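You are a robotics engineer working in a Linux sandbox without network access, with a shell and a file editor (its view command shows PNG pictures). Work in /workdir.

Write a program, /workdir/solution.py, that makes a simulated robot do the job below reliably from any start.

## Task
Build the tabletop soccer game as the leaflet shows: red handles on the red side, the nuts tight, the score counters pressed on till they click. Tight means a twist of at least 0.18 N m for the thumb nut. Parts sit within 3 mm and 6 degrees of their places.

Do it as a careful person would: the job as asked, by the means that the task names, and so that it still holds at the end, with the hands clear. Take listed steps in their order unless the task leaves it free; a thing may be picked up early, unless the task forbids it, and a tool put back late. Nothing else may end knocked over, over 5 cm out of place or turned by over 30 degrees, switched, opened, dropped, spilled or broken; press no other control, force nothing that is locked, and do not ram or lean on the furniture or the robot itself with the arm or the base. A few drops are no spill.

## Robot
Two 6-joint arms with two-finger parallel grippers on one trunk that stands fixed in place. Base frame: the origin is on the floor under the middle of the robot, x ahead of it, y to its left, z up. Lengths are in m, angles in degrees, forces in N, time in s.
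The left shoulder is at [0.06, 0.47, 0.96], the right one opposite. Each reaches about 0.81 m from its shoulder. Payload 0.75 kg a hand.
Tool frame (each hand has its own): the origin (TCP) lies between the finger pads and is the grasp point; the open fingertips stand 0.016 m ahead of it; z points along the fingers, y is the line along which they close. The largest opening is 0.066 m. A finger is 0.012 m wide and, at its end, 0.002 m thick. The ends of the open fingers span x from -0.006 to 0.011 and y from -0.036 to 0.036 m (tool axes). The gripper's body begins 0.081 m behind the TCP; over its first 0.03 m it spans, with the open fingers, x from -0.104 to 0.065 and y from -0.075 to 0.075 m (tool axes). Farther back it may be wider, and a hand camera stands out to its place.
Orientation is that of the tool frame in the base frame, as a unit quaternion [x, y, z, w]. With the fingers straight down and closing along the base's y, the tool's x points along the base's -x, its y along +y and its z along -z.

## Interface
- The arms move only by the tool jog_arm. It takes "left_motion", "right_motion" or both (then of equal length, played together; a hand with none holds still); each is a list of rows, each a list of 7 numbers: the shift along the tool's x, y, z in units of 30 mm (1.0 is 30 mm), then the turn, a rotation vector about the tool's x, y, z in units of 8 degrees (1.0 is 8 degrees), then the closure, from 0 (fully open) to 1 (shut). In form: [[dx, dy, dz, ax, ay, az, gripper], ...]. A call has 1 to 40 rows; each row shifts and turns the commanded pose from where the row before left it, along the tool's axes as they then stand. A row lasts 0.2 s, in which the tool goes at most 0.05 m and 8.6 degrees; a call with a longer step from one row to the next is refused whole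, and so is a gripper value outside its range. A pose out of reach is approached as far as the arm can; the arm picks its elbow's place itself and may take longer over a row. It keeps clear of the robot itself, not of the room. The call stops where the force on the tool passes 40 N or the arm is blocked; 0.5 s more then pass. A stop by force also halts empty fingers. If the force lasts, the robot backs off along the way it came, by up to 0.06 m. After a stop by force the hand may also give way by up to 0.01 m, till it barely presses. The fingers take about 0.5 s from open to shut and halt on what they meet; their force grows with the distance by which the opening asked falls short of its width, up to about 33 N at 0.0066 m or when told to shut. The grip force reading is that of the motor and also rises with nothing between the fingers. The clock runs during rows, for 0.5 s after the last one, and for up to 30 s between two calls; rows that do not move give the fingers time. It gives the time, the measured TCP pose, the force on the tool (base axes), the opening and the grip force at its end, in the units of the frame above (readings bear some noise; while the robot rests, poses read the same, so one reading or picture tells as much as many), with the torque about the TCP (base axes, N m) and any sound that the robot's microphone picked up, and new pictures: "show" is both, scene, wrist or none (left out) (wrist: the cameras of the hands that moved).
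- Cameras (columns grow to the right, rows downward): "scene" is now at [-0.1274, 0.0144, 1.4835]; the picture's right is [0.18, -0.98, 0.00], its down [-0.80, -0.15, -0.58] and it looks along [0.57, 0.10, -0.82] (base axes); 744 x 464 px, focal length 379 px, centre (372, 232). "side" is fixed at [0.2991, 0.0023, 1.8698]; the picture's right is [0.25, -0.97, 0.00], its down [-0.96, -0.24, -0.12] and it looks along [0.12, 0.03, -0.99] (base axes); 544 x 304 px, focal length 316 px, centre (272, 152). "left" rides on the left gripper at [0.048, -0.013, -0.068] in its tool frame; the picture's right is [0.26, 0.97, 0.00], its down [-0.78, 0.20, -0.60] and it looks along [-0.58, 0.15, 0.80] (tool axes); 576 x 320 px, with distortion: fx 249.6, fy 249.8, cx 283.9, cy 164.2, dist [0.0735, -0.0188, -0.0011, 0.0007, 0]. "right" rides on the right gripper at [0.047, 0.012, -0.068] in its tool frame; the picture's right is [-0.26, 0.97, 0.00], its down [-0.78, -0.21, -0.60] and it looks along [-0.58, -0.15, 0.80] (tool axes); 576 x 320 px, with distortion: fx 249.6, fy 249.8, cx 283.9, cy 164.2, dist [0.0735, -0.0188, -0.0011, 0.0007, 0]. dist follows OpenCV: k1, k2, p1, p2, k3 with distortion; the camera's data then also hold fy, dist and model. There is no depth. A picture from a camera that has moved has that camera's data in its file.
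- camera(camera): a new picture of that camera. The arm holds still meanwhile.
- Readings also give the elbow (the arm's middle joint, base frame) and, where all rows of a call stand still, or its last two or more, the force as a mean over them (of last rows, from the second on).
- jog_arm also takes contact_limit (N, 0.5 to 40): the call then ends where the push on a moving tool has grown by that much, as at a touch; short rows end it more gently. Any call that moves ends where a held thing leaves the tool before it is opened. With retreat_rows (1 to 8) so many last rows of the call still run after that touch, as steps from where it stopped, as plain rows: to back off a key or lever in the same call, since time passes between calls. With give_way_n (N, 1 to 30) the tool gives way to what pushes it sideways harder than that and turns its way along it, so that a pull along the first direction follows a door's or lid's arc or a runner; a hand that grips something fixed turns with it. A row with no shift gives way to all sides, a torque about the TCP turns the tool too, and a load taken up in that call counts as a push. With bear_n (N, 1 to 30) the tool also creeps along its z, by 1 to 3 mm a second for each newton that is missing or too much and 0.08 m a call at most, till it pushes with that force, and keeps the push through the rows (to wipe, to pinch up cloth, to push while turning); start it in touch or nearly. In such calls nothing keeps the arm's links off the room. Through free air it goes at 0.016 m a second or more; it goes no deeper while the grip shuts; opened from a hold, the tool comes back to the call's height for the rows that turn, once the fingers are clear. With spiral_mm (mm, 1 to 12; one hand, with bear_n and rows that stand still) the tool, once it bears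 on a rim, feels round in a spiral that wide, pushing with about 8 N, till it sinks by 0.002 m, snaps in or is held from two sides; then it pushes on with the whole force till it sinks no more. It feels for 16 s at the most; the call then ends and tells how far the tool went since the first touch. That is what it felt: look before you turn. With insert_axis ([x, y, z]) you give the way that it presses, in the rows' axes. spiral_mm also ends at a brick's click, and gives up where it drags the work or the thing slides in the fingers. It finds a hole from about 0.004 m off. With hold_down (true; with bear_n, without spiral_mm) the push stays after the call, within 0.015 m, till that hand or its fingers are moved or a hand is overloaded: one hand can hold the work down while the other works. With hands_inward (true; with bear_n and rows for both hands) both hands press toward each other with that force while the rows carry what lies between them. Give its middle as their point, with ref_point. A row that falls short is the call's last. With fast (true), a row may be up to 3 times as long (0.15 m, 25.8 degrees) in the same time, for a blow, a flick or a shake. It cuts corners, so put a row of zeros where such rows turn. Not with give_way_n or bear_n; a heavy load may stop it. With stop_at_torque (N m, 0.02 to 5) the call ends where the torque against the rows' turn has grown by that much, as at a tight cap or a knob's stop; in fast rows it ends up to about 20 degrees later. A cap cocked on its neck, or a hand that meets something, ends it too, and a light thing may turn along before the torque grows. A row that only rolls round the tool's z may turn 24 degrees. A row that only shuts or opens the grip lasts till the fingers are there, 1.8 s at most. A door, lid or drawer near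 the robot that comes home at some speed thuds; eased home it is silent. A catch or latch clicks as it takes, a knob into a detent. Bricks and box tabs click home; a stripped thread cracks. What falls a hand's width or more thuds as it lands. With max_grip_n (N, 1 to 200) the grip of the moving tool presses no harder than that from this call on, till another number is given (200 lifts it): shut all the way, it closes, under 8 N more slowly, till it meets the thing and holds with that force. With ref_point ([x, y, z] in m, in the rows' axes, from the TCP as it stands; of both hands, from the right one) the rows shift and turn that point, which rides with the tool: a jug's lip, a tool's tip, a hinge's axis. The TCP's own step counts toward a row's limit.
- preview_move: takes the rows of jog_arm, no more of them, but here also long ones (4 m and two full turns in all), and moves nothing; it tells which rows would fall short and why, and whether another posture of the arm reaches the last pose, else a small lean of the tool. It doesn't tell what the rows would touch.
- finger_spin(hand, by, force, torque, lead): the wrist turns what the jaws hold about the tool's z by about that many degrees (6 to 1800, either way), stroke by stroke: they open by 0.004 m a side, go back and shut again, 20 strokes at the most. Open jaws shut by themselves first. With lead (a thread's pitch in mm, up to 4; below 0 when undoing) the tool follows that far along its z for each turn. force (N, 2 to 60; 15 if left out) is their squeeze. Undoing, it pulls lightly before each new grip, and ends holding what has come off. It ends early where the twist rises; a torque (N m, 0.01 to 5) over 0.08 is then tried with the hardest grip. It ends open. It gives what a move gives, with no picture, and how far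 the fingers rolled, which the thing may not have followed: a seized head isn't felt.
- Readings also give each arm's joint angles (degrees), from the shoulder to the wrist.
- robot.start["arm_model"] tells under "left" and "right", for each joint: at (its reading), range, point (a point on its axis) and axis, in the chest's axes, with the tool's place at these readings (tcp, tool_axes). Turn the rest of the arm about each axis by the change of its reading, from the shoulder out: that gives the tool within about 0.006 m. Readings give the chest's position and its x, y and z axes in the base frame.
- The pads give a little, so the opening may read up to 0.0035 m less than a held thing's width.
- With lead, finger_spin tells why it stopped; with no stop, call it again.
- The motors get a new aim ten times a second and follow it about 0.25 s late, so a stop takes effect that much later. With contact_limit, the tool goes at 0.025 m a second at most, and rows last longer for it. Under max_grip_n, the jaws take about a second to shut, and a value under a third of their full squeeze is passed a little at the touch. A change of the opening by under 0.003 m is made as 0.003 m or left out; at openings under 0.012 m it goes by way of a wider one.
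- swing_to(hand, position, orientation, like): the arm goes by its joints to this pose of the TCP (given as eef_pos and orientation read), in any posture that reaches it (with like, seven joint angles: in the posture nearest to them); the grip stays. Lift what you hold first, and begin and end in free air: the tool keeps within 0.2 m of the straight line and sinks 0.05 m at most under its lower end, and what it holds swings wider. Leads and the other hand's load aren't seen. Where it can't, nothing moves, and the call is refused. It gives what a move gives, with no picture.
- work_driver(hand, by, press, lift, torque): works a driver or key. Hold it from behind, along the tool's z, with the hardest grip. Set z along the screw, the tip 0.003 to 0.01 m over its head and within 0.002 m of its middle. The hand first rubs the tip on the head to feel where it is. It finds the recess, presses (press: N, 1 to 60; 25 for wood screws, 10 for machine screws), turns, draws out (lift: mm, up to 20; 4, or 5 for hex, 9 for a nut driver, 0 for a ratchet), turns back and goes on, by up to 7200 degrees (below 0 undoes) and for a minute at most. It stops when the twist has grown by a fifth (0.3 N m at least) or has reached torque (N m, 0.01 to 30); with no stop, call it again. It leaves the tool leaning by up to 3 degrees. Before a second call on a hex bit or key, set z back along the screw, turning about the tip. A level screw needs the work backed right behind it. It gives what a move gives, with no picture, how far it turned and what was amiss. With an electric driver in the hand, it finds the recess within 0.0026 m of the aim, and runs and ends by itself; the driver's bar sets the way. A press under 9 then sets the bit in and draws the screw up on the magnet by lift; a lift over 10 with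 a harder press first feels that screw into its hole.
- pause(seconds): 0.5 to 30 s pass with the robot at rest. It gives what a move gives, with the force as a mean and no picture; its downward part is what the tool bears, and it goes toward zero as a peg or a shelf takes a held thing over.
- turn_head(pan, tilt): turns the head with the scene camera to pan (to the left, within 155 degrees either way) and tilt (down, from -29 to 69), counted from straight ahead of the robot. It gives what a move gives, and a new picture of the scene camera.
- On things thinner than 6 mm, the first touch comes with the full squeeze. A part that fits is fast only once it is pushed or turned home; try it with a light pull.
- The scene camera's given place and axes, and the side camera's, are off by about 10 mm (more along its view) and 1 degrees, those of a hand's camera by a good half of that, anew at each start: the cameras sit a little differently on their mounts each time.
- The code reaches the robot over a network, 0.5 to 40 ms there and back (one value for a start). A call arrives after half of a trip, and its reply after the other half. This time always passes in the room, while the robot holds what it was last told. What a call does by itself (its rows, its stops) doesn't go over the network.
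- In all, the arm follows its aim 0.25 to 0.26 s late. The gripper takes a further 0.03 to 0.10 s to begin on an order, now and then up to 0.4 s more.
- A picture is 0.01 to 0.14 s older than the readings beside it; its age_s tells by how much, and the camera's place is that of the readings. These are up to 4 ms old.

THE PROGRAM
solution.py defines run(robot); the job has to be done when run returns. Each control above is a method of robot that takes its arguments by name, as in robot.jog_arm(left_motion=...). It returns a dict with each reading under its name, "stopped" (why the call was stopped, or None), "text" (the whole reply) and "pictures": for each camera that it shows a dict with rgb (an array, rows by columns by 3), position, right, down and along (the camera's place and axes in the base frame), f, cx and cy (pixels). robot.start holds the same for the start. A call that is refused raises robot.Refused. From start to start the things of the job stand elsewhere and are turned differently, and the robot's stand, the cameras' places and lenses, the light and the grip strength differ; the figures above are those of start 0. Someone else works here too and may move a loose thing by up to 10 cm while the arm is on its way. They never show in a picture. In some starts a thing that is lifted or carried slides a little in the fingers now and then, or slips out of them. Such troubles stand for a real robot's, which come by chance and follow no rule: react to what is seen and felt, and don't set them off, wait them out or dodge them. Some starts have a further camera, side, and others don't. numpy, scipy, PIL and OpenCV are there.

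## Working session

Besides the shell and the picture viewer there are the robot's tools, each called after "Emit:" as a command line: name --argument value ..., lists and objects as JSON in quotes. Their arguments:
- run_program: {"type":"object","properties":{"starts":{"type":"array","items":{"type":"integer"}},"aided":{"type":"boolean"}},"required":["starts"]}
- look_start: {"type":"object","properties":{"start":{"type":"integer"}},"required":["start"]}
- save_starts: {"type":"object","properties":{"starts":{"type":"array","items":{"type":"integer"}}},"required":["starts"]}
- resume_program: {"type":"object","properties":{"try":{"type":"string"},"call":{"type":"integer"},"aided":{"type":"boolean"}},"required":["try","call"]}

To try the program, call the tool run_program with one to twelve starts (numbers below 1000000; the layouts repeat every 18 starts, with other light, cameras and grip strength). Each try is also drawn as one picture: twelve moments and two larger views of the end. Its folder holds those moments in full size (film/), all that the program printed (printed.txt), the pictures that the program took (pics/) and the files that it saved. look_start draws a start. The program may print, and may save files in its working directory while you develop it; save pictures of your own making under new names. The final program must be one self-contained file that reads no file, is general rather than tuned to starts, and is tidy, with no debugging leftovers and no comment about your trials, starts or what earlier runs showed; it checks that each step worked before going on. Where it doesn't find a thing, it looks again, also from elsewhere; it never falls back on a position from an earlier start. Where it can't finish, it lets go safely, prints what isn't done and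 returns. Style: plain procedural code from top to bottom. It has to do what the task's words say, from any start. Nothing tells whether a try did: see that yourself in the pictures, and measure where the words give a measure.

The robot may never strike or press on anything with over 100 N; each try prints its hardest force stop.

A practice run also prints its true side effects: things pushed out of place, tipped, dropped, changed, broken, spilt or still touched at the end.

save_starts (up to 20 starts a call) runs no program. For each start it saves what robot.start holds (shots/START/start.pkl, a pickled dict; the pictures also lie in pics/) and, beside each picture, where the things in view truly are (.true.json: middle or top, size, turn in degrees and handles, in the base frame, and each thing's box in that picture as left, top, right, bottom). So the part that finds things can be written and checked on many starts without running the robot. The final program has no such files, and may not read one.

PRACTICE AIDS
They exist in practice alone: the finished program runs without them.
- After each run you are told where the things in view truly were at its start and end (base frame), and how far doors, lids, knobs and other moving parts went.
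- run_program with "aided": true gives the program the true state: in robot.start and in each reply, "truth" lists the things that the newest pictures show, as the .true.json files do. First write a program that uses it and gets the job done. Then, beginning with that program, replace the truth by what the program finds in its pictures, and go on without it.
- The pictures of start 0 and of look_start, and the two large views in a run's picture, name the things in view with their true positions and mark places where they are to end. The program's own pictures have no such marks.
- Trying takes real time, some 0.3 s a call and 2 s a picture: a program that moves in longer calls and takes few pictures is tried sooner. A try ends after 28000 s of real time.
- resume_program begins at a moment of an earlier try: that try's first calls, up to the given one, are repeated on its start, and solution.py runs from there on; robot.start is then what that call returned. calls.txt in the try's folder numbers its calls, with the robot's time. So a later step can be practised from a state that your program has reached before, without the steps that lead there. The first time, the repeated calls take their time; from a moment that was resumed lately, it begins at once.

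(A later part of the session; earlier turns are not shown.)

Emit:
run_program --starts '[3,4,6,7,10,13,15,17]' --aided true

```text
start 3: the program crashed; ended at 1540 s after 702 calls; force stops 0; side effects: mg nut3 is still touched; picture: runs/038_start3/film.png
truly, at the start (base frame, m): soccer game box middle [0.485, 0.032, 0.784], turned -4.0 degrees; red keeper rod middle [0.511, 0.349, 0.787], turned -83.0 degrees; blue striker rod middle [0.498, 0.454, 0.787], turned -83.0 degrees; red striker rod middle [0.517, 0.294, 0.787], turned -83.0 degrees; blue keeper rod middle [0.504, 0.4, 0.787], turned -83.0 degrees; red goal middle [0.593, -0.274, 0.783], turned -90.0 degrees; top rail middle [0.485, -0.348, 0.762], turned 0.0 degrees; blue goal middle [0.438, -0.259, 0.783], turned -99.0 degrees; top rail middle [0.52, -0.414, 0.762], turned -170.0 degrees; red score counter middle [0.363, -0.18, 0.756], turned 113.0 degrees; thumb nut middle [0.575, -0.178, 0.755], turned -173.0 degrees; thumb nut middle [0.659, -0.322, 0.751], turned -105.0 degrees; blue score counter middle [0.34, -0.254, 0.756], turned 135.0 degrees; thumb nut middle [0.495, -0.162, 0.752], turned 18.0 degrees; thumb nut middle [0.428, -0.176, 0.755], turned -114.0 degrees; soccer parts board middle [0.485, -0.3, 0.748], turned -90.0 degrees
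truly, at the end (base frame, m): soccer game box middle [0.396, 0.039, 0.784], turned 81.0 degrees; red keeper rod middle [0.401, -0.057, 0.785], turned 80.0 degrees; blue striker rod middle [0.373, 0.012, 0.785], turned -100.0 degrees; red striker rod middle [0.421, 0.068, 0.785], turned 80.0 degrees; blue keeper rod middle [0.393, 0.138, 0.785], turned -100.0 degrees; red goal middle [0.373, -0.103, 0.785], turned 81.0 degrees; top rail middle [0.476, 0.027, 0.814], turned 81.0 degrees; blue goal middle [0.42, 0.181, 0.785], turned -99.0 degrees; top rail middle [0.316, 0.051, 0.814], turned -100.0 degrees; red score counter middle [0.363, -0.18, 0.756], turned 113.0 degrees; thumb nut middle [0.575, -0.178, 0.755], turned -173.0 degrees; thumb nut middle [0.659, -0.322, 0.751], turned -105.0 degrees; blue score counter middle [0.34, -0.254, 0.756], turned 134.0 degrees; thumb nut middle [0.495, -0.162, 0.751], turned 17.0 degrees; thumb nut middle [0.456, -0.097, 0.835], turned -12.0 degrees; soccer parts board middle [0.485, -0.3, 0.748], turned -90.0 degrees
Traceback (most recent call last):
  File "solution.py", line 2182, in run
    assemble()
    ~~~~~~~~^^
  File "solution.py", line 2162, in assemble
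    if not persist(part["name"], advance, part):
           ~~~~~~~^^^^^^^^^^^^^^^^^^^^^^^^^^^^^
  File "solution.py", line 2049, in persist
    if step(*arguments):
       ~~~~^^^^^^^^^^^^
  File "solution.py", line 2142, in advance
    move(part)
    ~~~~^^^^^^
  File "solution.py", line 2102, in move
    FITTERS[part["kind"]](hop["hand"], inverse(THINGS["box"]["T"]) @ hop["after"])
    ~~~~~~~~~~~~~~~~~~~~~^^^^^^^^^^^^^^^^^^^^^^^^^^^^^^^^^^^^^^^^^^^^^^^^^^^^^^^^^
  File "solution.py", line 1959, in fit_nut
    give_stroke(hand, tools)
    ~~~~~~~~~~~^^^^^^^^^^^^^
  File "solution.py", line 1931, in give_stroke
    twists.append(twist(hand))
                  ~~~~~^^^^^^
  File "solution.py", line 1920, in twist
    return -STATE["reply"][hand + "_wrist_torque"] @ read_pose(hand)[:3, 2] - WRIST_FRICTION
           ^^^^^^^^^^^^^^^^^^^^^^^^^^^^^^^^^^^^^^^
TypeError: bad operand type for unary -: 'list'

start 4: the program crashed; ended at 1209 s after 561 calls; force stops 0; side effects: mg nut2 is still touched; picture: runs/038_start4/film.png
truly, at the start (base frame, m): soccer game box middle [0.525, 0.04, 0.784], turned -86.0 degrees; red keeper rod middle [0.469, 0.348, 0.787], turned -81.0 degrees; blue striker rod middle [0.453, 0.454, 0.787], turned -81.0 degrees; red striker rod middle [0.478, 0.294, 0.787], turned -81.0 degrees; blue keeper rod middle [0.461, 0.399, 0.787], turned -81.0 degrees; red goal middle [0.622, -0.265, 0.783], turned -59.0 degrees; top rail middle [0.48, -0.343, 0.762], turned 0.0 degrees; blue goal middle [0.491, -0.291, 0.783], turned -78.0 degrees; top rail middle [0.479, -0.397, 0.762], turned 0.0 degrees; red score counter middle [0.362, -0.169, 0.756], turned 27.0 degrees; thumb nut middle [0.613, -0.176, 0.755], turned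 83.0 degrees; thumb nut middle [0.55, -0.174, 0.755], turned 85.0 degrees; blue score counter middle [0.361, -0.266, 0.762], turned -90.0 degrees; thumb nut middle [0.496, -0.192, 0.755], turned -90.0 degrees; thumb nut middle [0.436, -0.191, 0.755], turned -90.0 degrees; soccer parts board middle [0.48, -0.295, 0.748], turned -90.0 degrees
truly, at the end (base frame, m): soccer game box middle [0.373, 0.019, 0.784], turned -91.0 degrees; red keeper rod middle [0.356, 0.116, 0.785], turned -91.0 degrees; blue striker rod middle [0.394, 0.052, 0.785], turned 89.0 degrees; red striker rod middle [0.353, -0.013, 0.785], turned -91.0 degrees; blue keeper rod middle [0.392, -0.077, 0.785], turned 89.0 degrees; red goal middle [0.375, 0.163, 0.785], turned -91.0 degrees; top rail middle [0.454, 0.019, 0.814], turned 90.0 degrees; blue goal middle [0.371, -0.125, 0.785], turned 89.0 degrees; top rail middle [0.292, 0.019, 0.814], turned 89.0 degrees; red score counter middle [0.354, -0.182, 0.756], turned 60.0 degrees; thumb nut middle [0.613, -0.176, 0.755], turned 83.0 degrees; thumb nut middle [0.55, -0.174, 0.755], turned 85.0 degrees; blue score counter middle [0.361, -0.266, 0.762], turned -90.0 degrees; thumb nut middle [0.291, -0.105, 0.833], turned -138.0 degrees; thumb nut middle [0.436, -0.191, 0.755], turned -90.0 degrees; soccer parts board middle [0.48, -0.295, 0.748], turned -90.0 degrees
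Traceback (most recent call last):
  File "solution.py", line 2182, in run
    assemble()
    ~~~~~~~~^^
  File "solution.py", line 2162, in assemble
    if not persist(part["name"], advance, part):
           ~~~~~~~^^^^^^^^^^^^^^^^^^^^^^^^^^^^^
  File "solution.py", line 2049, in persist
    if step(*arguments):
       ~~~~^^^^^^^^^^^^
  File "solution.py", line 2142, in advance
    move(part)
    ~~~~^^^^^^
  File "solution.py", line 2102, in move
    FITTERS[part["kind"]](hop["hand"], inverse(THINGS["box"]["T"]) @ hop["after"])
    ~~~~~~~~~~~~~~~~~~~~~^^^^^^^^^^^^^^^^^^^^^^^^^^^^^^^^^^^^^^^^^^^^^^^^^^^^^^^^^
  File "solution.py", line 1959, in fit_nut
    give_stroke(hand, tools)
    ~~~~~~~~~~~^^^^^^^^^^^^^
  File "solution.py", line 1931, in give_stroke
    twists.append(twist(hand))
                  ~~~~~^^^^^^
  File "solution.py", line 1920, in twist
    return -STATE["reply"][hand + "_wrist_torque"] @ read_pose(hand)[:3, 2] - WRIST_FRICTION
           ^^^^^^^^^^^^^^^^^^^^^^^^^^^^^^^^^^^^^^^
TypeError: bad operand type for unary -: 'list'

start 6: the program crashed; ended at 1342 s after 636 calls; force stops 0; side effects: mg nut3 is still touched; picture: runs/038_start6/film.png
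truly, at the start (base frame, m): soccer game box middle [0.474, 0.193, 0.784], turned -85.0 degrees; red keeper rod middle [0.516, 0.497, 0.787], turned -85.0 degrees; blue striker rod middle [0.507, 0.603, 0.787], turned -85.0 degrees; red striker rod middle [0.521, 0.442, 0.787], turned -85.0 degrees; blue keeper rod middle [0.512, 0.548, 0.787], turned -85.0 degrees; red goal middle [0.602, -0.115, 0.783], turned 124.0 degrees; top rail middle [0.485, -0.198, 0.762], turned 0.0 degrees; blue goal middle [0.411, -0.136, 0.783], turned -97.0 degrees; top rail middle [0.513, -0.297, 0.75], turned 3.0 degrees; red score counter middle [0.338, -0.062, 0.756], turned 177.0 degrees; thumb nut middle [0.63, -0.024, 0.755], turned 171.0 degrees; thumb nut middle [0.658, -0.194, 0.751], turned 57.0 degrees; blue score counter middle [0.317, -0.126, 0.755], turned 161.0 degrees; thumb nut middle [0.5, -0.047, 0.755], turned -90.0 degrees; thumb nut middle [0.443, -0.072, 0.755], turned 56.0 degrees; soccer parts board middle [0.485, -0.15, 0.748], turned -90.0 degrees
truly, at the end (base frame, m): soccer game box middle [0.373, 0.207, 0.784], turned -90.0 degrees; red keeper rod middle [0.353, 0.302, 0.785], turned -90.0 degrees; blue striker rod middle [0.394, 0.237, 0.785], turned 89.0 degrees; red striker rod middle [0.352, 0.175, 0.785], turned -90.0 degrees; blue keeper rod middle [0.393, 0.11, 0.785], turned 90.0 degrees; red goal middle [0.374, 0.351, 0.785], turned -90.0 degrees; top rail middle [0.293, 0.207, 0.814], turned 89.0 degrees; blue goal middle [0.373, 0.063, 0.785], turned 90.0 degrees; top rail middle [0.455, 0.207, 0.814], turned -90.0 degrees; red score counter middle [0.339, -0.061, 0.756], turned 172.0 degrees; thumb nut middle [0.63, -0.024, 0.755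], turned 171.0 degrees; thumb nut middle [0.658, -0.194, 0.751], turned 55.0 degrees; blue score counter middle [0.317, -0.126, 0.755], turned 160.0 degrees; thumb nut middle [0.5, -0.047, 0.755], turned -90.0 degrees; thumb nut middle [0.292, 0.082, 0.833], turned 68.0 degrees; soccer parts board middle [0.485, -0.15, 0.748], turned -90.0 degrees
Traceback (most recent call last):
  File "solution.py", line 2182, in run
    assemble()
    ~~~~~~~~^^
  File "solution.py", line 2162, in assemble
    if not persist(part["name"], advance, part):
           ~~~~~~~^^^^^^^^^^^^^^^^^^^^^^^^^^^^^
  File "solution.py", line 2049, in persist
    if step(*arguments):
       ~~~~^^^^^^^^^^^^
  File "solution.py", line 2142, in advance
    move(part)
    ~~~~^^^^^^
  File "solution.py", line 2102, in move
    FITTERS[part["kind"]](hop["hand"], inverse(THINGS["box"]["T"]) @ hop["after"])
    ~~~~~~~~~~~~~~~~~~~~~^^^^^^^^^^^^^^^^^^^^^^^^^^^^^^^^^^^^^^^^^^^^^^^^^^^^^^^^^
  File "solution.py", line 1959, in fit_nut
    give_stroke(hand, tools)
    ~~~~~~~~~~~^^^^^^^^^^^^^
  File "solution.py", line 1931, in give_stroke
    twists.append(twist(hand))
                  ~~~~~^^^^^^
  File "solution.py", line 1920, in twist
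    return -STATE["reply"][hand + "_wrist_torque"] @ read_pose(hand)[:3, 2] - WRIST_FRICTION
           ^^^^^^^^^^^^^^^^^^^^^^^^^^^^^^^^^^^^^^^
TypeError: bad operand type for unary -: 'list'

start 7: the program crashed; ended at 1171 s after 560 calls; force stops 0; side effects: mg nut1 is still touched; picture: runs/038_start7/film.png
truly, at the start (base frame, m): soccer game box middle [0.473, 0.131, 0.784], turned -94.0 degrees; red keeper rod middle [0.44, 0.449, 0.787], turned -104.0 degrees; blue striker rod middle [0.465, 0.553, 0.787], turned -104.0 degrees; red striker rod middle [0.427, 0.395, 0.787], turned -104.0 degrees; blue keeper rod middle [0.452, 0.499, 0.787], turned -104.0 degrees; red goal middle [0.612, -0.167, 0.781], turned 97.0 degrees; top rail middle [0.435, -0.248, 0.762], turned 0.0 degrees; blue goal middle [0.409, -0.162, 0.783], turned -56.0 degrees; top rail middle [0.503, -0.303, 0.762], turned -4.0 degrees; red score counter middle [0.285, -0.1, 0.756], turned -147.0 degrees; thumb nut middle [0.595, -0.099, 0.755], turned 57.0 degrees; thumb nut middle [0.508, -0.165, 0.755], turned -17.0 degrees; blue score counter middle [0.303, -0.165, 0.756], turned 89.0 degrees; thumb nut middle [0.454, -0.074, 0.755], turned 77.0 degrees; thumb nut middle [0.523, -0.075, 0.755], turned -112.0 degrees; soccer parts board middle [0.435, -0.2, 0.748], turned -90.0 degrees
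truly, at the end (base frame, m): soccer game box middle [0.329, 0.173, 0.784], turned -90.0 degrees; red keeper rod middle [0.309, 0.27, 0.785], turned -90.0 degrees; blue striker rod middle [0.349, 0.204, 0.785], turned 90.0 degrees; red striker rod middle [0.309, 0.143, 0.785], turned -90.0 degrees; blue keeper rod middle [0.35, 0.076, 0.785], turned 90.0 degrees; red goal middle [0.328, 0.317, 0.785], turned -90.0 degrees; top rail middle [0.41, 0.174, 0.814], turned 91.0 degrees; blue goal middle [0.329, 0.029, 0.785], turned 90.0 degrees; top rail middle [0.248, 0.174, 0.814], turned 90.0 degrees; red score counter middle [0.285, -0.1, 0.756], turned -149.0 degrees; thumb nut middle [0.595, -0.099, 0.755], turned 57.0 degrees; thumb nut middle [0.248, 0.047, 0.833], turned 41.0 degrees; blue score counter middle [0.303, -0.165, 0.756], turned 97.0 degrees; thumb nut middle [0.454, -0.074, 0.755], turned 77.0 degrees; thumb nut middle [0.523, -0.075, 0.755], turned -112.0 degrees; soccer parts board middle [0.435, -0.2, 0.748], turned -90.0 degrees
Traceback (most recent call last):
  File "solution.py", line 2182, in run
    assemble()
    ~~~~~~~~^^
  File "solution.py", line 2162, in assemble
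    if not persist(part["name"], advance, part):
           ~~~~~~~^^^^^^^^^^^^^^^^^^^^^^^^^^^^^
  File "solution.py", line 2049, in persist
    if step(*arguments):
       ~~~~^^^^^^^^^^^^
  File "solution.py", line 2142, in advance
    move(part)
    ~~~~^^^^^^
  File "solution.py", line 2102, in move
    FITTERS[part["kind"]](hop["hand"], inverse(THINGS["box"]["T"]) @ hop["after"])
    ~~~~~~~~~~~~~~~~~~~~~^^^^^^^^^^^^^^^^^^^^^^^^^^^^^^^^^^^^^^^^^^^^^^^^^^^^^^^^^
  File "solution.py", line 1959, in fit_nut
    give_stroke(hand, tools)
    ~~~~~~~~~~~^^^^^^^^^^^^^
  File "solution.py", line 1931, in give_stroke
    twists.append(twist(hand))
                  ~~~~~^^^^^^
  File "solution.py", line 1920, in twist
    return -STATE["reply"][hand + "_wrist_torque"] @ read_pose(hand)[:3, 2] - WRIST_FRICTION
           ^^^^^^^^^^^^^^^^^^^^^^^^^^^^^^^^^^^^^^^
TypeError: bad operand type for unary -: 'list'

start 10: the program crashed; ended at 1246 s after 598 calls; force stops 0; side effects: mg nut3 is still touched; picture: runs/038_start10/film.png
truly, at the start (base frame, m): soccer game box middle [0.543, 0.033, 0.784], turned -99.0 degrees; red keeper rod middle [0.511, 0.326, 0.787], turned -91.0 degrees; blue striker rod middle [0.596, 0.476, 0.774], turned -63.0 degrees; red striker rod middle [0.51, 0.271, 0.787], turned -91.0 degrees; blue keeper rod middle [0.512, 0.378, 0.787], turned -91.0 degrees; red goal middle [0.643, -0.274, 0.783], turned -90.0 degrees; top rail middle [0.535, -0.348, 0.762], turned 0.0 degrees; blue goal middle [0.505, -0.28, 0.783], turned 137.0 degrees; top rail middle [0.535, -0.402, 0.762], turned 0.0 degrees; red score counter middle [0.422, -0.194, 0.756], turned -85.0 degrees; thumb nut middle [0.706, -0.22, 0.752],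 turned -15.0 degrees; thumb nut middle [0.603, -0.204, 0.755], turned -135.0 degrees; blue score counter middle [0.372, -0.254, 0.756], turned 175.0 degrees; thumb nut middle [0.363, -0.342, 0.751], turned -78.0 degrees; thumb nut middle [0.482, -0.202, 0.755], turned 158.0 degrees; soccer parts board middle [0.535, -0.3, 0.748], turned -90.0 degrees
truly, at the end (base frame, m): soccer game box middle [0.417, 0.018, 0.784], turned -90.0 degrees; red keeper rod middle [0.398, 0.111, 0.785], turned -90.0 degrees; blue striker rod middle [0.438, 0.049, 0.785], turned 90.0 degrees; red striker rod middle [0.398, -0.014, 0.785], turned -89.0 degrees; blue keeper rod middle [0.438, -0.079, 0.785], turned 90.0 degrees; red goal middle [0.417, 0.162, 0.785], turned -90.0 degrees; top rail middle [0.499, 0.019, 0.814], turned 90.0 degrees; blue goal middle [0.418, -0.126, 0.785], turned 90.0 degrees; top rail middle [0.336, 0.018, 0.814], turned 90.0 degrees; red score counter middle [0.422, -0.194, 0.756], turned -96.0 degrees; thumb nut middle [0.706, -0.22, 0.752], turned -15.0 degrees; thumb nut middle [0.603, -0.204, 0.755], turned -135.0 degrees; blue score counter middle [0.372, -0.254, 0.756], turned 175.0 degrees; thumb nut middle [0.363, -0.342, 0.751], turned -78.0 degrees; thumb nut middle [0.337, -0.107, 0.833], turned 50.0 degrees; soccer parts board middle [0.535, -0.3, 0.748], turned -90.0 degrees
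Traceback (most recent call last):
  File "solution.py", line 2182, in run
    assemble()
    ~~~~~~~~^^
  File "solution.py", line 2162, in assemble
    if not persist(part["name"], advance, part):
           ~~~~~~~^^^^^^^^^^^^^^^^^^^^^^^^^^^^^
  File "solution.py", line 2049, in persist
    if step(*arguments):
       ~~~~^^^^^^^^^^^^
  File "solution.py", line 2142, in advance
    move(part)
    ~~~~^^^^^^
  File "solution.py", line 2102, in move
    FITTERS[part["kind"]](hop["hand"], inverse(THINGS["box"]["T"]) @ hop["after"])
    ~~~~~~~~~~~~~~~~~~~~~^^^^^^^^^^^^^^^^^^^^^^^^^^^^^^^^^^^^^^^^^^^^^^^^^^^^^^^^^
  File "solution.py", line 1959, in fit_nut
    give_stroke(hand, tools)
    ~~~~~~~~~~~^^^^^^^^^^^^^
  File "solution.py", line 1931, in give_stroke
    twists.append(twist(hand))
                  ~~~~~^^^^^^
  File "solution.py", line 1920, in twist
    return -STATE["reply"][hand + "_wrist_torque"] @ read_pose(hand)[:3, 2] - WRIST_FRICTION
           ^^^^^^^^^^^^^^^^^^^^^^^^^^^^^^^^^^^^^^^
TypeError: bad operand type for unary -: 'list'

start 13: the program crashed; ended at 1327 s after 618 calls; force stops 0; side effects: mg nut2 is still touched; picture: runs/038_start13/film.png
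truly, at the start (base frame, m): soccer game box middle [0.533, 0.122, 0.784], turned -145.0 degrees; red keeper rod middle [0.498, 0.4, 0.787], turned -90.0 degrees; blue striker rod middle [0.498, 0.507, 0.787], turned -90.0 degrees; red striker rod middle [0.498, 0.345, 0.787], turned -90.0 degrees; blue keeper rod middle [0.498, 0.452, 0.787], turned -90.0 degrees; red goal middle [0.645, -0.207, 0.783], turned 35.0 degrees; top rail middle [0.472, -0.292, 0.762], turned -1.0 degrees; blue goal middle [0.529, -0.224, 0.783], turned -90.0 degrees; top rail middle [0.556, -0.357, 0.762], turned 4.0 degrees; red score counter middle [0.366, -0.145, 0.755], turned 163.0 degrees; thumb nut middle [0.693, -0.113, 0.752], turned 27.0 degrees; thumb nut middle [0.536, -0.155, 0.755], turned -14.0 degrees; blue score counter middle [0.415, -0.222, 0.762], turned -90.0 degrees; thumb nut middle [0.434, -0.185, 0.755], turned 7.0 degrees; thumb nut middle [0.641, -0.311, 0.755], turned 92.0 degrees; soccer parts board middle [0.535, -0.25, 0.748], turned -90.0 degrees
truly, at the end (base frame, m): soccer game box middle [0.421, 0.069, 0.784], turned -90.0 degrees; red keeper rod middle [0.402, 0.165, 0.785], turned -90.0 degrees; blue striker rod middle [0.442, 0.099, 0.785], turned 90.0 degrees; red striker rod middle [0.402, 0.039, 0.785], turned -91.0 degrees; blue keeper rod middle [0.441, -0.028, 0.785], turned 90.0 degrees; red goal middle [0.421, 0.213, 0.785], turned -90.0 degrees; top rail middle [0.339, 0.07, 0.814], turned 90.0 degrees; blue goal middle [0.42, -0.074, 0.785], turned 90.0 degrees; top rail middle [0.501, 0.069, 0.814], turned 90.0 degrees; red score counter middle [0.366, -0.145, 0.755], turned 163.0 degrees; thumb nut middle [0.693, -0.113,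 0.752], turned 27.0 degrees; thumb nut middle [0.536, -0.155, 0.755], turned -14.0 degrees; blue score counter middle [0.415, -0.222, 0.762], turned -90.0 degrees; thumb nut middle [0.339, -0.055, 0.833], turned -50.0 degrees; thumb nut middle [0.641, -0.311, 0.755], turned 92.0 degrees; soccer parts board middle [0.535, -0.25, 0.748], turned -90.0 degrees
Traceback (most recent call last):
  File "solution.py", line 2182, in run
    assemble()
    ~~~~~~~~^^
  File "solution.py", line 2162, in assemble
    if not persist(part["name"], advance, part):
           ~~~~~~~^^^^^^^^^^^^^^^^^^^^^^^^^^^^^
  File "solution.py", line 2049, in persist
    if step(*arguments):
       ~~~~^^^^^^^^^^^^
  File "solution.py", line 2142, in advance
    move(part)
    ~~~~^^^^^^
  File "solution.py", line 2102, in move
    FITTERS[part["kind"]](hop["hand"], inverse(THINGS["box"]["T"]) @ hop["after"])
    ~~~~~~~~~~~~~~~~~~~~~^^^^^^^^^^^^^^^^^^^^^^^^^^^^^^^^^^^^^^^^^^^^^^^^^^^^^^^^^
  File "solution.py", line 1959, in fit_nut
    give_stroke(hand, tools)
    ~~~~~~~~~~~^^^^^^^^^^^^^
  File "solution.py", line 1931, in give_stroke
    twists.append(twist(hand))
                  ~~~~~^^^^^^
  File "solution.py", line 1920, in twist
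    return -STATE["reply"][hand + "_wrist_torque"] @ read_pose(hand)[:3, 2] - WRIST_FRICTION
           ^^^^^^^^^^^^^^^^^^^^^^^^^^^^^^^^^^^^^^^
TypeError: bad operand type for unary -: 'list'

start 15: the program ran to its end; ended at 3595 s after 1294 calls; force stops 0; side effects: none; picture: runs/038_start15/film.png
truly, at the start (base frame, m): soccer game box middle [0.487, -0.002, 0.784], turned -168.0 degrees; red keeper rod middle [0.469, 0.339, 0.787], turned -99.0 degrees; blue striker rod middle [0.486, 0.445, 0.787], turned -99.0 degrees; red striker rod middle [0.415, 0.252, 0.753], turned 85.0 degrees; blue keeper rod middle [0.477, 0.39, 0.787], turned -99.0 degrees; red goal middle [0.621, -0.299, 0.783], turned -82.0 degrees; top rail middle [0.485, -0.348, 0.762], turned 0.0 degrees; blue goal middle [0.486, -0.266, 0.783], turned 43.0 degrees; top rail middle [0.485, -0.402, 0.762], turned 0.0 degrees; red score counter middle [0.317, -0.238, 0.755], turned -160.0 degrees; thumb nut middle [0.641, -0.203, 0.755], turned 37.0 degrees; thumb nut middle [0.56, -0.197, 0.755], turned -90.0 degrees; blue score counter middle [0.374, -0.307, 0.756], turned 101.0 degrees; thumb nut middle [0.384, -0.176, 0.755], turned -166.0 degrees; thumb nut middle [0.404, -0.23, 0.755], turned 3.0 degrees; soccer parts board middle [0.485, -0.3, 0.748], turned -90.0 degrees
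truly, at the end (base frame, m): soccer game box middle [0.368, 0.02, 0.784], turned -90.0 degrees; red keeper rod middle [0.348, 0.114, 0.785], turned -90.0 degrees; blue striker rod middle [0.387, 0.053, 0.785], turned 90.0 degrees; red striker rod middle [0.348, -0.01, 0.785], turned -90.0 degrees; blue keeper rod middle [0.388, -0.076, 0.785], turned 90.0 degrees; red goal middle [0.369, 0.164, 0.785], turned -90.0 degrees; top rail middle [0.485, -0.348, 0.762], turned 0.0 degrees; blue goal middle [0.367, -0.124, 0.785], turned 90.0 degrees; top rail middle [0.485, -0.402, 0.762], turned 0.0 degrees; red score counter middle [0.317, -0.238, 0.755], turned -160.0 degrees; thumb nut middle [0.641, -0.203, 0.755], turned 37.0 degrees; thumb nut middle [0.56, -0.197, 0.755], turned -90.0 degrees; blue score counter middle [0.374, -0.307, 0.756], turned 115.0 degrees; thumb nut middle [0.384, -0.176, 0.755], turned -166.0 degrees; thumb nut middle [0.404, -0.23, 0.755], turned 3.0 degrees; rod rack middle [0.476, 0.364, 0.772], turned -99.0 degrees

start 17: the program crashed; ended at 1320 s after 611 calls; force stops 0; side effects: mg nut3 is still touched; picture: runs/038_start17/film.png
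truly, at the start (base frame, m): soccer game box middle [0.557, 0.076, 0.784], turned -91.0 degrees; red keeper rod middle [0.525, 0.378, 0.787], turned -98.0 degrees; blue striker rod middle [0.54, 0.484, 0.787], turned -98.0 degrees; red striker rod middle [0.517, 0.324, 0.787], turned -98.0 degrees; blue keeper rod middle [0.532, 0.429, 0.787], turned -98.0 degrees; red goal middle [0.614, -0.217, 0.783], turned -6.0 degrees; top rail middle [0.539, -0.298, 0.762], turned 2.0 degrees; blue goal middle [0.531, -0.224, 0.783], turned -88.0 degrees; top rail middle [0.585, -0.366, 0.762], turned 6.0 degrees; red score counter middle [0.417, -0.119, 0.754], turned 114.0 degrees; thumb nut middle [0.681, -0.25, 0.755], turned -132.0 degrees; thumb nut middle [0.678, -0.108, 0.752], turned 97.0 degrees; blue score counter middle [0.377, -0.258, 0.756], turned -177.0 degrees; thumb nut middle [0.697, -0.165, 0.755], turned -18.0 degrees; thumb nut middle [0.586, -0.141, 0.755], turned -4.0 degrees
truly, at the end (base frame, m): soccer game box middle [0.461, 0.096, 0.784], turned -106.0 degrees; red keeper rod middle [0.466, 0.191, 0.785], turned -106.0 degrees; blue striker rod middle [0.492, 0.122, 0.785], turned 74.0 degrees; red striker rod middle [0.433, 0.071, 0.785], turned -106.0 degrees; blue keeper rod middle [0.454, -0.003, 0.785], turned 74.0 degrees; red goal middle [0.499, 0.234, 0.785], turned -106.0 degrees; top rail middle [0.538, 0.073, 0.814], turned 74.0 degrees; blue goal middle [0.423, -0.043, 0.785], turned 74.0 degrees; top rail middle [0.384, 0.118, 0.814], turned 74.0 degrees; red score counter middle [0.417, -0.119, 0.754], turned 114.0 degrees; thumb nut middle [0.681, -0.25, 0.755], turned -132.0 degrees; thumb nut middle [0.678, -0.108,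 0.752], turned 97.0 degrees; blue score counter middle [0.377, -0.258, 0.756], turned -178.0 degrees; thumb nut middle [0.697, -0.165, 0.755], turned -18.0 degrees; thumb nut middle [0.349, -0.002, 0.833], turned 13.0 degrees; soccer parts board middle [0.537, -0.25, 0.748], turned -88.0 degrees
Traceback (most recent call last):
  File "solution.py", line 2182, in run
    assemble()
    ~~~~~~~~^^
  File "solution.py", line 2162, in assemble
    if not persist(part["name"], advance, part):
           ~~~~~~~^^^^^^^^^^^^^^^^^^^^^^^^^^^^^
  File "solution.py", line 2049, in persist
    if step(*arguments):
       ~~~~^^^^^^^^^^^^
  File "solution.py", line 2142, in advance
    move(part)
    ~~~~^^^^^^
  File "solution.py", line 2102, in move
    FITTERS[part["kind"]](hop["hand"], inverse(THINGS["box"]["T"]) @ hop["after"])
    ~~~~~~~~~~~~~~~~~~~~~^^^^^^^^^^^^^^^^^^^^^^^^^^^^^^^^^^^^^^^^^^^^^^^^^^^^^^^^^
  File "solution.py", line 1959, in fit_nut
    give_stroke(hand, tools)
    ~~~~~~~~~~~^^^^^^^^^^^^^
  File "solution.py", line 1931, in give_stroke
    twists.append(twist(hand))
                  ~~~~~^^^^^^
  File "solution.py", line 1920, in twist
    return -STATE["reply"][hand + "_wrist_torque"] @ read_pose(hand)[:3, 2] - WRIST_FRICTION
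           ^^^^^^^^^^^^^^^^^^^^^^^^^^^^^^^^^^^^^^^
TypeError: bad operand type for unary -: 'list'
```

```bash
cd /workdir && tail -5 mem.log && sort -k4 -n mem.log | tail -2 && cat src/j_fitting.py
```

```text
15:45:24 Mem: 3984 504 3465 13 255 3479 0.05 0.13 0.54 2/130 8336
15:47:24 Mem: 3984 349 3525 13 350 3635 0.06 0.10 0.47 1/127 8449
15:49:24 Mem: 3984 340 3651 13 233 3643 0.00 0.06 0.41 2/127 8455
15:51:24 Mem: 3984 296 3745 13 133 3688 0.00 0.04 0.35 2/126 8462
15:53:24 Mem: 3984 288 3760 13 118 3696 0.01 0.03 0.31 2/126 8468
15:13:24 Mem: 3984 1569 2142 13 513 2415 2.43 2.77 2.42 11/168 8168
15:15:24 Mem: 3984 1571 2140 13 514 2413 2.88 2.81 2.48 4/168 8174


# ---------------------------------------------------------------- fitting parts

ENTRY = dict(goal=58 * MM, rod=16 * MM, rail=21 * MM, nut=9 * MM, counter=7 * MM)  # height over the seat at the first touch
RAIL_HOLE = np.array([125, 0, 0]) * MM
TIGHT, WRIST_FRICTION = 0.18, 0.04  # N m


def past_part(hand, view):
    """The view with a blank where the held part is."""
    arm, mask = ARMS[hand], np.zeros(view["hidden"].shape, np.uint8)
    for corners in arm["holds"]["model"]["corners"]:
        shade(view, mask, apply(inverse(arm["mount"]) @ arm["grip"], corners), 1)
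    return dict(view, hidden=view["hidden"] | (cv2.dilate(mask, np.ones((7, 7))) > 0), layers={0: view["layers"][0]})


def sight_box(view, mm):
    """Measures the box, which may be `mm` off, in a picture from close above it."""
    box = THINGS["box"]
    T, score = measure(view, box, box["T"], np.diag([mm, mm, 0.5 * mm, 0.15 * mm, 0.15 * mm, 0.3 * mm]), blockers(others(box)))
    print("  box", round(score, 2), nudge_between(box["T"], T).round(1))  # DEV
    keep(view, "box", [(box, T)])  # DEV
    if score < least_score(box) - 0.15:
        box["checked"] = False
        raise RuntimeError("the box isn't where it was")
    place(box, T)
    return T


def sight(hand, seat, mm):
    """Measures the held part and the box in one picture. Gives the pose of the seat."""
    thing, view = ARMS[hand]["holds"], wrist_view(hand)
    if not look_in_hand(hand, view):
        raise RuntimeError("it has slipped in the fingers")
    view = past_part(hand, view)
    T = sight_box(view, mm)
    if thing["kind"] == "counter":
        goal = THINGS[thing["name"].replace("counter", "goal")]
        G, score = measure(view, goal, goal["T"], np.diag([1, 1, 0.5, 0.2, 0.2, 0.5]) * mm / 2, blockers(fixtures(goal)))
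        print("  goal", round(score, 2), nudge_between(goal["T"], G).round(1))  # DEV
        goal.update(T=G, seat=inverse(T) @ G)
        T = G @ inverse(seats_of(goal)[0])
    return T @ seat


def line_up(hand, seat):
    """Holds the part over its seat and measures both. Gives the pose of the seat."""
    entry = ENTRY[ARMS[hand]["holds"]["kind"]]
    travel(hand, tool_for(hand, raised(THINGS["box"]["T"] @ seat, entry + 0.045)))
    glide(hand, tool_for(hand, raised(sight(hand, seat, 3), entry + 0.02)))
    return sight(hand, seat, 1.5)


def enter(hand, seat, depth, play, lead=np.zeros(3), sounding=False):
    """Lowers the part's point `lead` by `depth` mm into its seat, where it has so many mm of play along and across the box.
    Where it stands up on the rim, it is tried again beside the spots that failed. Gives the pose of the seat.
    A picture may be some mm off along its line of sight; with `sounding`, a first touch on the rim shows by how much."""
    T, entry, axes = line_up(hand, seat), ENTRY[ARMS[hand]["holds"]["kind"]], THINGS["box"]["T"][:3, :3]
    ray = (tool_for(hand, T) @ ARMS[hand]["mount"] - T)[:3, 3] @ axes
    spots = np.mgrid[-4:4.1:0.25, -4:4.1:0.25, :1].reshape(3, -1).T
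    spot = 3.5 * sounding * np.cross(UP, ray) / length(ray[:2])
    landings, bias, stray = [], np.zeros(3), np.zeros(3)
    for _ in range(20):
        leeway = 3 * (sounding and not landings)
        rim = tool_for(hand, pose(axes @ (spot + bias - stray) * MM) @ raised(T, entry))
        settle(hand, raised(rim, (3 + leeway) * MM), 0.8)
        feel(hand, rim[2, 3] - (depth + 2.5 + leeway) * MM, first=4)
        stray[:2] += 0.3 * ((apply(held_pose(hand), lead) - apply(T, lead)) @ axes / MM - spot - bias)[:2]
        T = sight(hand, seat, 1)
        landings.append((apply(held_pose(hand), lead) - apply(raised(T, entry), lead)) @ axes / MM)
        bias = sounding * ray / ray[2] * max(landed[2] for landed in landings)
        landed = landings[-1] - bias
        print("  try", spot[:2].round(1), "landed", landed.round(1), "bias", bias.round(1), nudge_between(T, held_pose(hand))[3:].round(1))  # DEV
        if -landed[2] > depth - 1.5 * (not sounding and length(landed[:2] / play) < 0.7):
            return T
        hope = np.exp(-length(spots) / 0.6)
        for landed in landings - bias:
            hope *= 1 - 0.85 * np.exp(-0.5 * np.square((spots - landed)[:, :2] / play).sum(1))
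        spot = spots[cv2.GaussianBlur(hope.reshape(33, 33), (0, 0), 2.5).argmax()]
        relax(hand)
        glide(hand, raised(tool_pose(hand), 3 * MM))
    raise RuntimeError("it doesn't go in")


def push_home(hand, T):
    """Lowers a part that has entered its seat as far as it goes, and lets go of it."""
    left = feel(hand, tool_for(hand, T)[2, 3] - 5 * MM, give=3.5, step=3)
    print("  home", round(left - 5, 1), nudge_between(T, held_pose(hand)).round(1))  # DEV
    let_go(hand, T)


def fit_goal(hand, seat):
    push_home(hand, enter(hand, seat, 4.5, (0.45, 0.9)))


def centre_rod(hand, seat):
    """Slides and turns the gripped rod in its slots till its players stand in the middle, and lets go of it."""
    for _ in range(5):
        T = sight(hand, seat, 1.5)
        miss = nudge_between(raised(T, 1.5 * MM), held_pose(hand))
        print("  centre", miss.round(1))  # DEV
        if length(miss[:2]) < 1.2 and miss[2] < 2.5 and length(miss[3:]) < 6:
            break
        glide(hand, tool_for(hand, raised(T, 1.5 * MM)), 4 * MM, free=False)
    let_go(hand, T)


def fit_rod(hand, seat):
    enter(hand, seat, 7, (2, 9))
    centre_rod(hand, seat)


def fit_rail(hand, seat):
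    """The hole between the fingers goes over its stud first. Then the far end is lowered."""
    def tipped(lift):
        return pose(RAIL_HOLE) @ turn("y", lift / 250 / DEG) @ pose(-RAIL_HOLE)

    T = enter(hand, seat @ tipped(12), 4.5, (0.8, 0.8), RAIL_HOLE) @ inverse(tipped(12))
    drift = (apply(held_pose(hand), RAIL_HOLE) - apply(T, RAIL_HOLE)) * [0.5, 0.5, 0]
    glide(hand, tool_for(hand, pose(drift) @ raised(T, ENTRY["rail"] - 7 * MM) @ tipped(-1)), free=False)
    push_home(hand, sight(hand, seat, 1))


def drop_rail_end(rail, seat):
    """One end of the rail lies on top of its stud. The fingers close on it there, which centres it, and let it drop."""
    box = THINGS["box"]
    high = max(apply(rail["T"], [RAIL_HOLE, -RAIL_HOLE]), key=lambda hole: hole[2])
    end = np.sign(apply(inverse(box["T"]), high)[0]) * RAIL_HOLE / MM + (0, 0, 27)
    grasps = np.array([G for G, *_ in fan(end, Y, -Z, range(-30, 31, 10), 20, 3)])
    hand, tool = hover_for(rail, box["T"] @ seat @ grasps, 0.02)
    set_opening(hand, 0.044)
    tool = inverse(box["T"]) @ tool
    tool = sight_box(wrist_view(hand), 2) @ tool
    settle(hand, tool)
    set_opening(hand, 0)
    set_opening(hand, 0.034)
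    rail.update(T=box["T"] @ seat, checked=False)
    lift(hand)


def stroke_for(hand, T, grasp):
    """The tool's poses along the longest clockwise turn that the arm can give a nut that stands at T."""
    tools = pose(T[:3, 3]) @ turn("z", np.arange(360, -360, -3.9)) @ grasp
    bounds = np.flatnonzero(np.diff(np.r_[0, strain(hand, tools) < 0.85, 0])).reshape(-1, 2)
    first, last = max(bounds, key=lambda pair: pair[1] - pair[0], default=(0, 0))
    spare = max(last - first - 80, 0) // 2
    return tools[first + spare:last - spare][:80]


def twist(hand):
    """The clockwise torque that the wrist gives, less its own friction."""
    return -STATE["reply"][hand + "_wrist_torque"] @ read_pose(hand)[:3, 2] - WRIST_FRICTION


def give_stroke(hand, tools):
    """Turns the gripped nut, bearing lightly on it, until the twist rises. The first steps are short, and go on
    while the nut resists. Gives the twist that it has borne twice in those steps."""
    relax(hand)
    path = joints_for(hand, raised(tools, -1.2 * MM)) - joints_for(hand, tools[0]) + read_joints(hand)
    twists, borne = [], 0.0
    for k in range(1, min(9, len(path))):
        follow({hand: path[k:k + 1]}, rest=False, free=False)
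        twists.append(twist(hand))
        borne = sorted([0.0] + twists)[-2]
        if borne > 1.5 * TIGHT or (k > 2 and max(twists[-3:]) < TIGHT / 2):
            break
    for q in path[len(twists) + 2:][::-4][::-1] if borne < TIGHT else ():
        follow({hand: [q]}, rest=False, free=False)
        twists.append(twist(hand))
        if twists[-1] - min(twists[-3:]) > 0.1 or length((arm_pose(hand, q) - read_pose(hand))[:2, 3]) > 4.5 * MM:
            break
    print("    stroke", len(tools), "borne %.2f" % borne, *(np.array(twists) * 100).round().astype(int), "|", opening(hand), nudge_between(arm_pose(hand, ARMS[hand]["planned"]), read_pose(hand)).round(1))  # DEV
    relax(hand)
    return borne


def fit_nut(hand, seat):
    """Sets the nut on its stud, with the camera facing the box, and gives it a first turn."""
    box, nut = THINGS["box"], ARMS[hand]["holds"]
    tools = stroke_for(hand, box["T"] @ seat, inverse(ARMS[hand]["grip"]))
    if len(tools):
        tools = tools[np.argmax(tools[:max(len(tools) - 25, 1), :3, 0] @ box["T"][:3, :3] @ seat[:3, 3]):]
        seat = seat @ turn("z", yaw_of(tools[0] @ ARMS[hand]["grip"]) - yaw_of(box["T"] @ seat))
    enter(hand, seat, 1.8, (0.6, 0.6), sounding=True)
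    relax(hand)
    T = held_pose(hand)
    ARMS[hand]["holds"], nut["T"], nut["started"] = None, T, True
    tools = pose(T[:3, 3]) @ turn("z", -3.9 * np.arange(len(tools))) @ pose(-T[:3, 3]) @ tool_pose(hand)
    tools = tools[np.logical_and.accumulate(np.isfinite(strain(hand, tools)))]
    if len(tools):
        give_stroke(hand, tools)
    set_opening(hand, 0.038)
    lift(hand)


def screw_down(nut, seat):
    """Runs the nut down its stud stroke by stroke, until it has borne more twist than is asked for in two grips running."""
    options = [(hand, lean, len(stroke_for(hand, nut["T"], nut_grasp(lean)))) for hand in HANDS for lean in range(0, 31, 5)]
    hand, lean, steps = max(options, key=lambda option: min(option[2], 60) - 0.7 * option[1] - 100 * (option[2] < 14)
                            - length(middle_of(nut) - shoulder(option[0])))
    if steps < 8:
        raise RuntimeError("its stud is out of reach")
    park(other_hand(hand))
    set_opening(hand, 0.038)
    travel(hand, raised(stroke_for(hand, nut["T"], nut_grasp(lean))[0], 0.025))
    turned, heights, twists = 0, [], [0, 0, 0]
    while not nut["fast"] and len(heights) < 45:
        view = wrist_view(hand)
        T, score = measure(view, nut, nut["T"], np.diag([2, 2, 1, 1, 1, 0.01]), (), (1, 2))
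        keep(view, "spin", [(nut, T)])  # DEV
        print("  nut", hand, lean, round(score, 2), show(T))  # DEV
        nut["T"], tools = T, stroke_for(hand, T, nut_grasp(lean))
        if score < least_score(nut) - 0.25 or len(tools) < 6:
            raise RuntimeError("it isn't where it was")
        heights.append((T - THINGS["box"]["T"] @ seat)[2, 3] / MM)
        if turned > 1200 and heights[-1] > max(2.5, heights[1] - turned / 900 + 0.5):
            nut["started"] = False
            raise RuntimeError("it doesn't take the thread")
        settle(hand, tools[0], 1.2)
        set_opening(hand, 0)
        twists.append(give_stroke(hand, tools))
        nut["fast"] = min(twists[-2:]) > 1.15 * TIGHT or min(twists[-4:]) > TIGHT
        set_opening(hand, 0.038)
        reached = length(joints_for(hand, tools) - read_joints(hand)).argmin()
        turned += 3.9 * reached
        if not nut["fast"]:
            follow({hand: joints_for(hand, tools[:reached + 1:4][::-1])}, rest=False, free=False)
    lift(hand)


def press(hand, counter, step):
    """Pushes down on the counter, harder and harder, until it is heard to click."""
    start = tool_pose(hand)
    ARMS[hand]["planned"] = read_joints(hand)
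    try:
        for down in np.arange(step, 40, step):
            if "snap" not in STATE["heard"] and STATE["reply"][hand + "_ft_force"][2] < 36:
                follow({hand: [joints_for(hand, raised(start, -down * MM))]}, rest=False, free=False)
                print("    press", down, STATE["reply"][hand + "_ft_force"], ((tool_pose(hand) - start)[:3, 3] / MM).round(1))  # DEV
    except RuntimeError:
        regain_aim(hand)
    counter["fast"] = "snap" in STATE["heard"]


def fit_counter(hand, seat):
    STATE["heard"] = ""
    T = enter(hand, seat, 2.2, (0.6, 0.6), sounding=True)
    press(hand, ARMS[hand]["holds"], 2)
    let_go(hand, T)


def press_on(counter):
    """Presses a counter that stands on its pegs home from above, with the fingertips astride its beads."""
    hand, tool = hover_for(counter, counter["T"] @ np.array([G for G, *_ in fan((0, 0, 26.5), X, -Z, range(-20, 21, 5), 0, 0)]), 0)
    set_opening(hand, 0.006)
    settle(hand, raised(tool, 4 * MM))
    STATE["heard"] = ""
    press(hand, counter, 4)
    relax(hand)
    lift(hand)


FITTERS = dict(goal=fit_goal, rod=fit_rod, rail=fit_rail, nut=fit_nut, counter=fit_counter)
```

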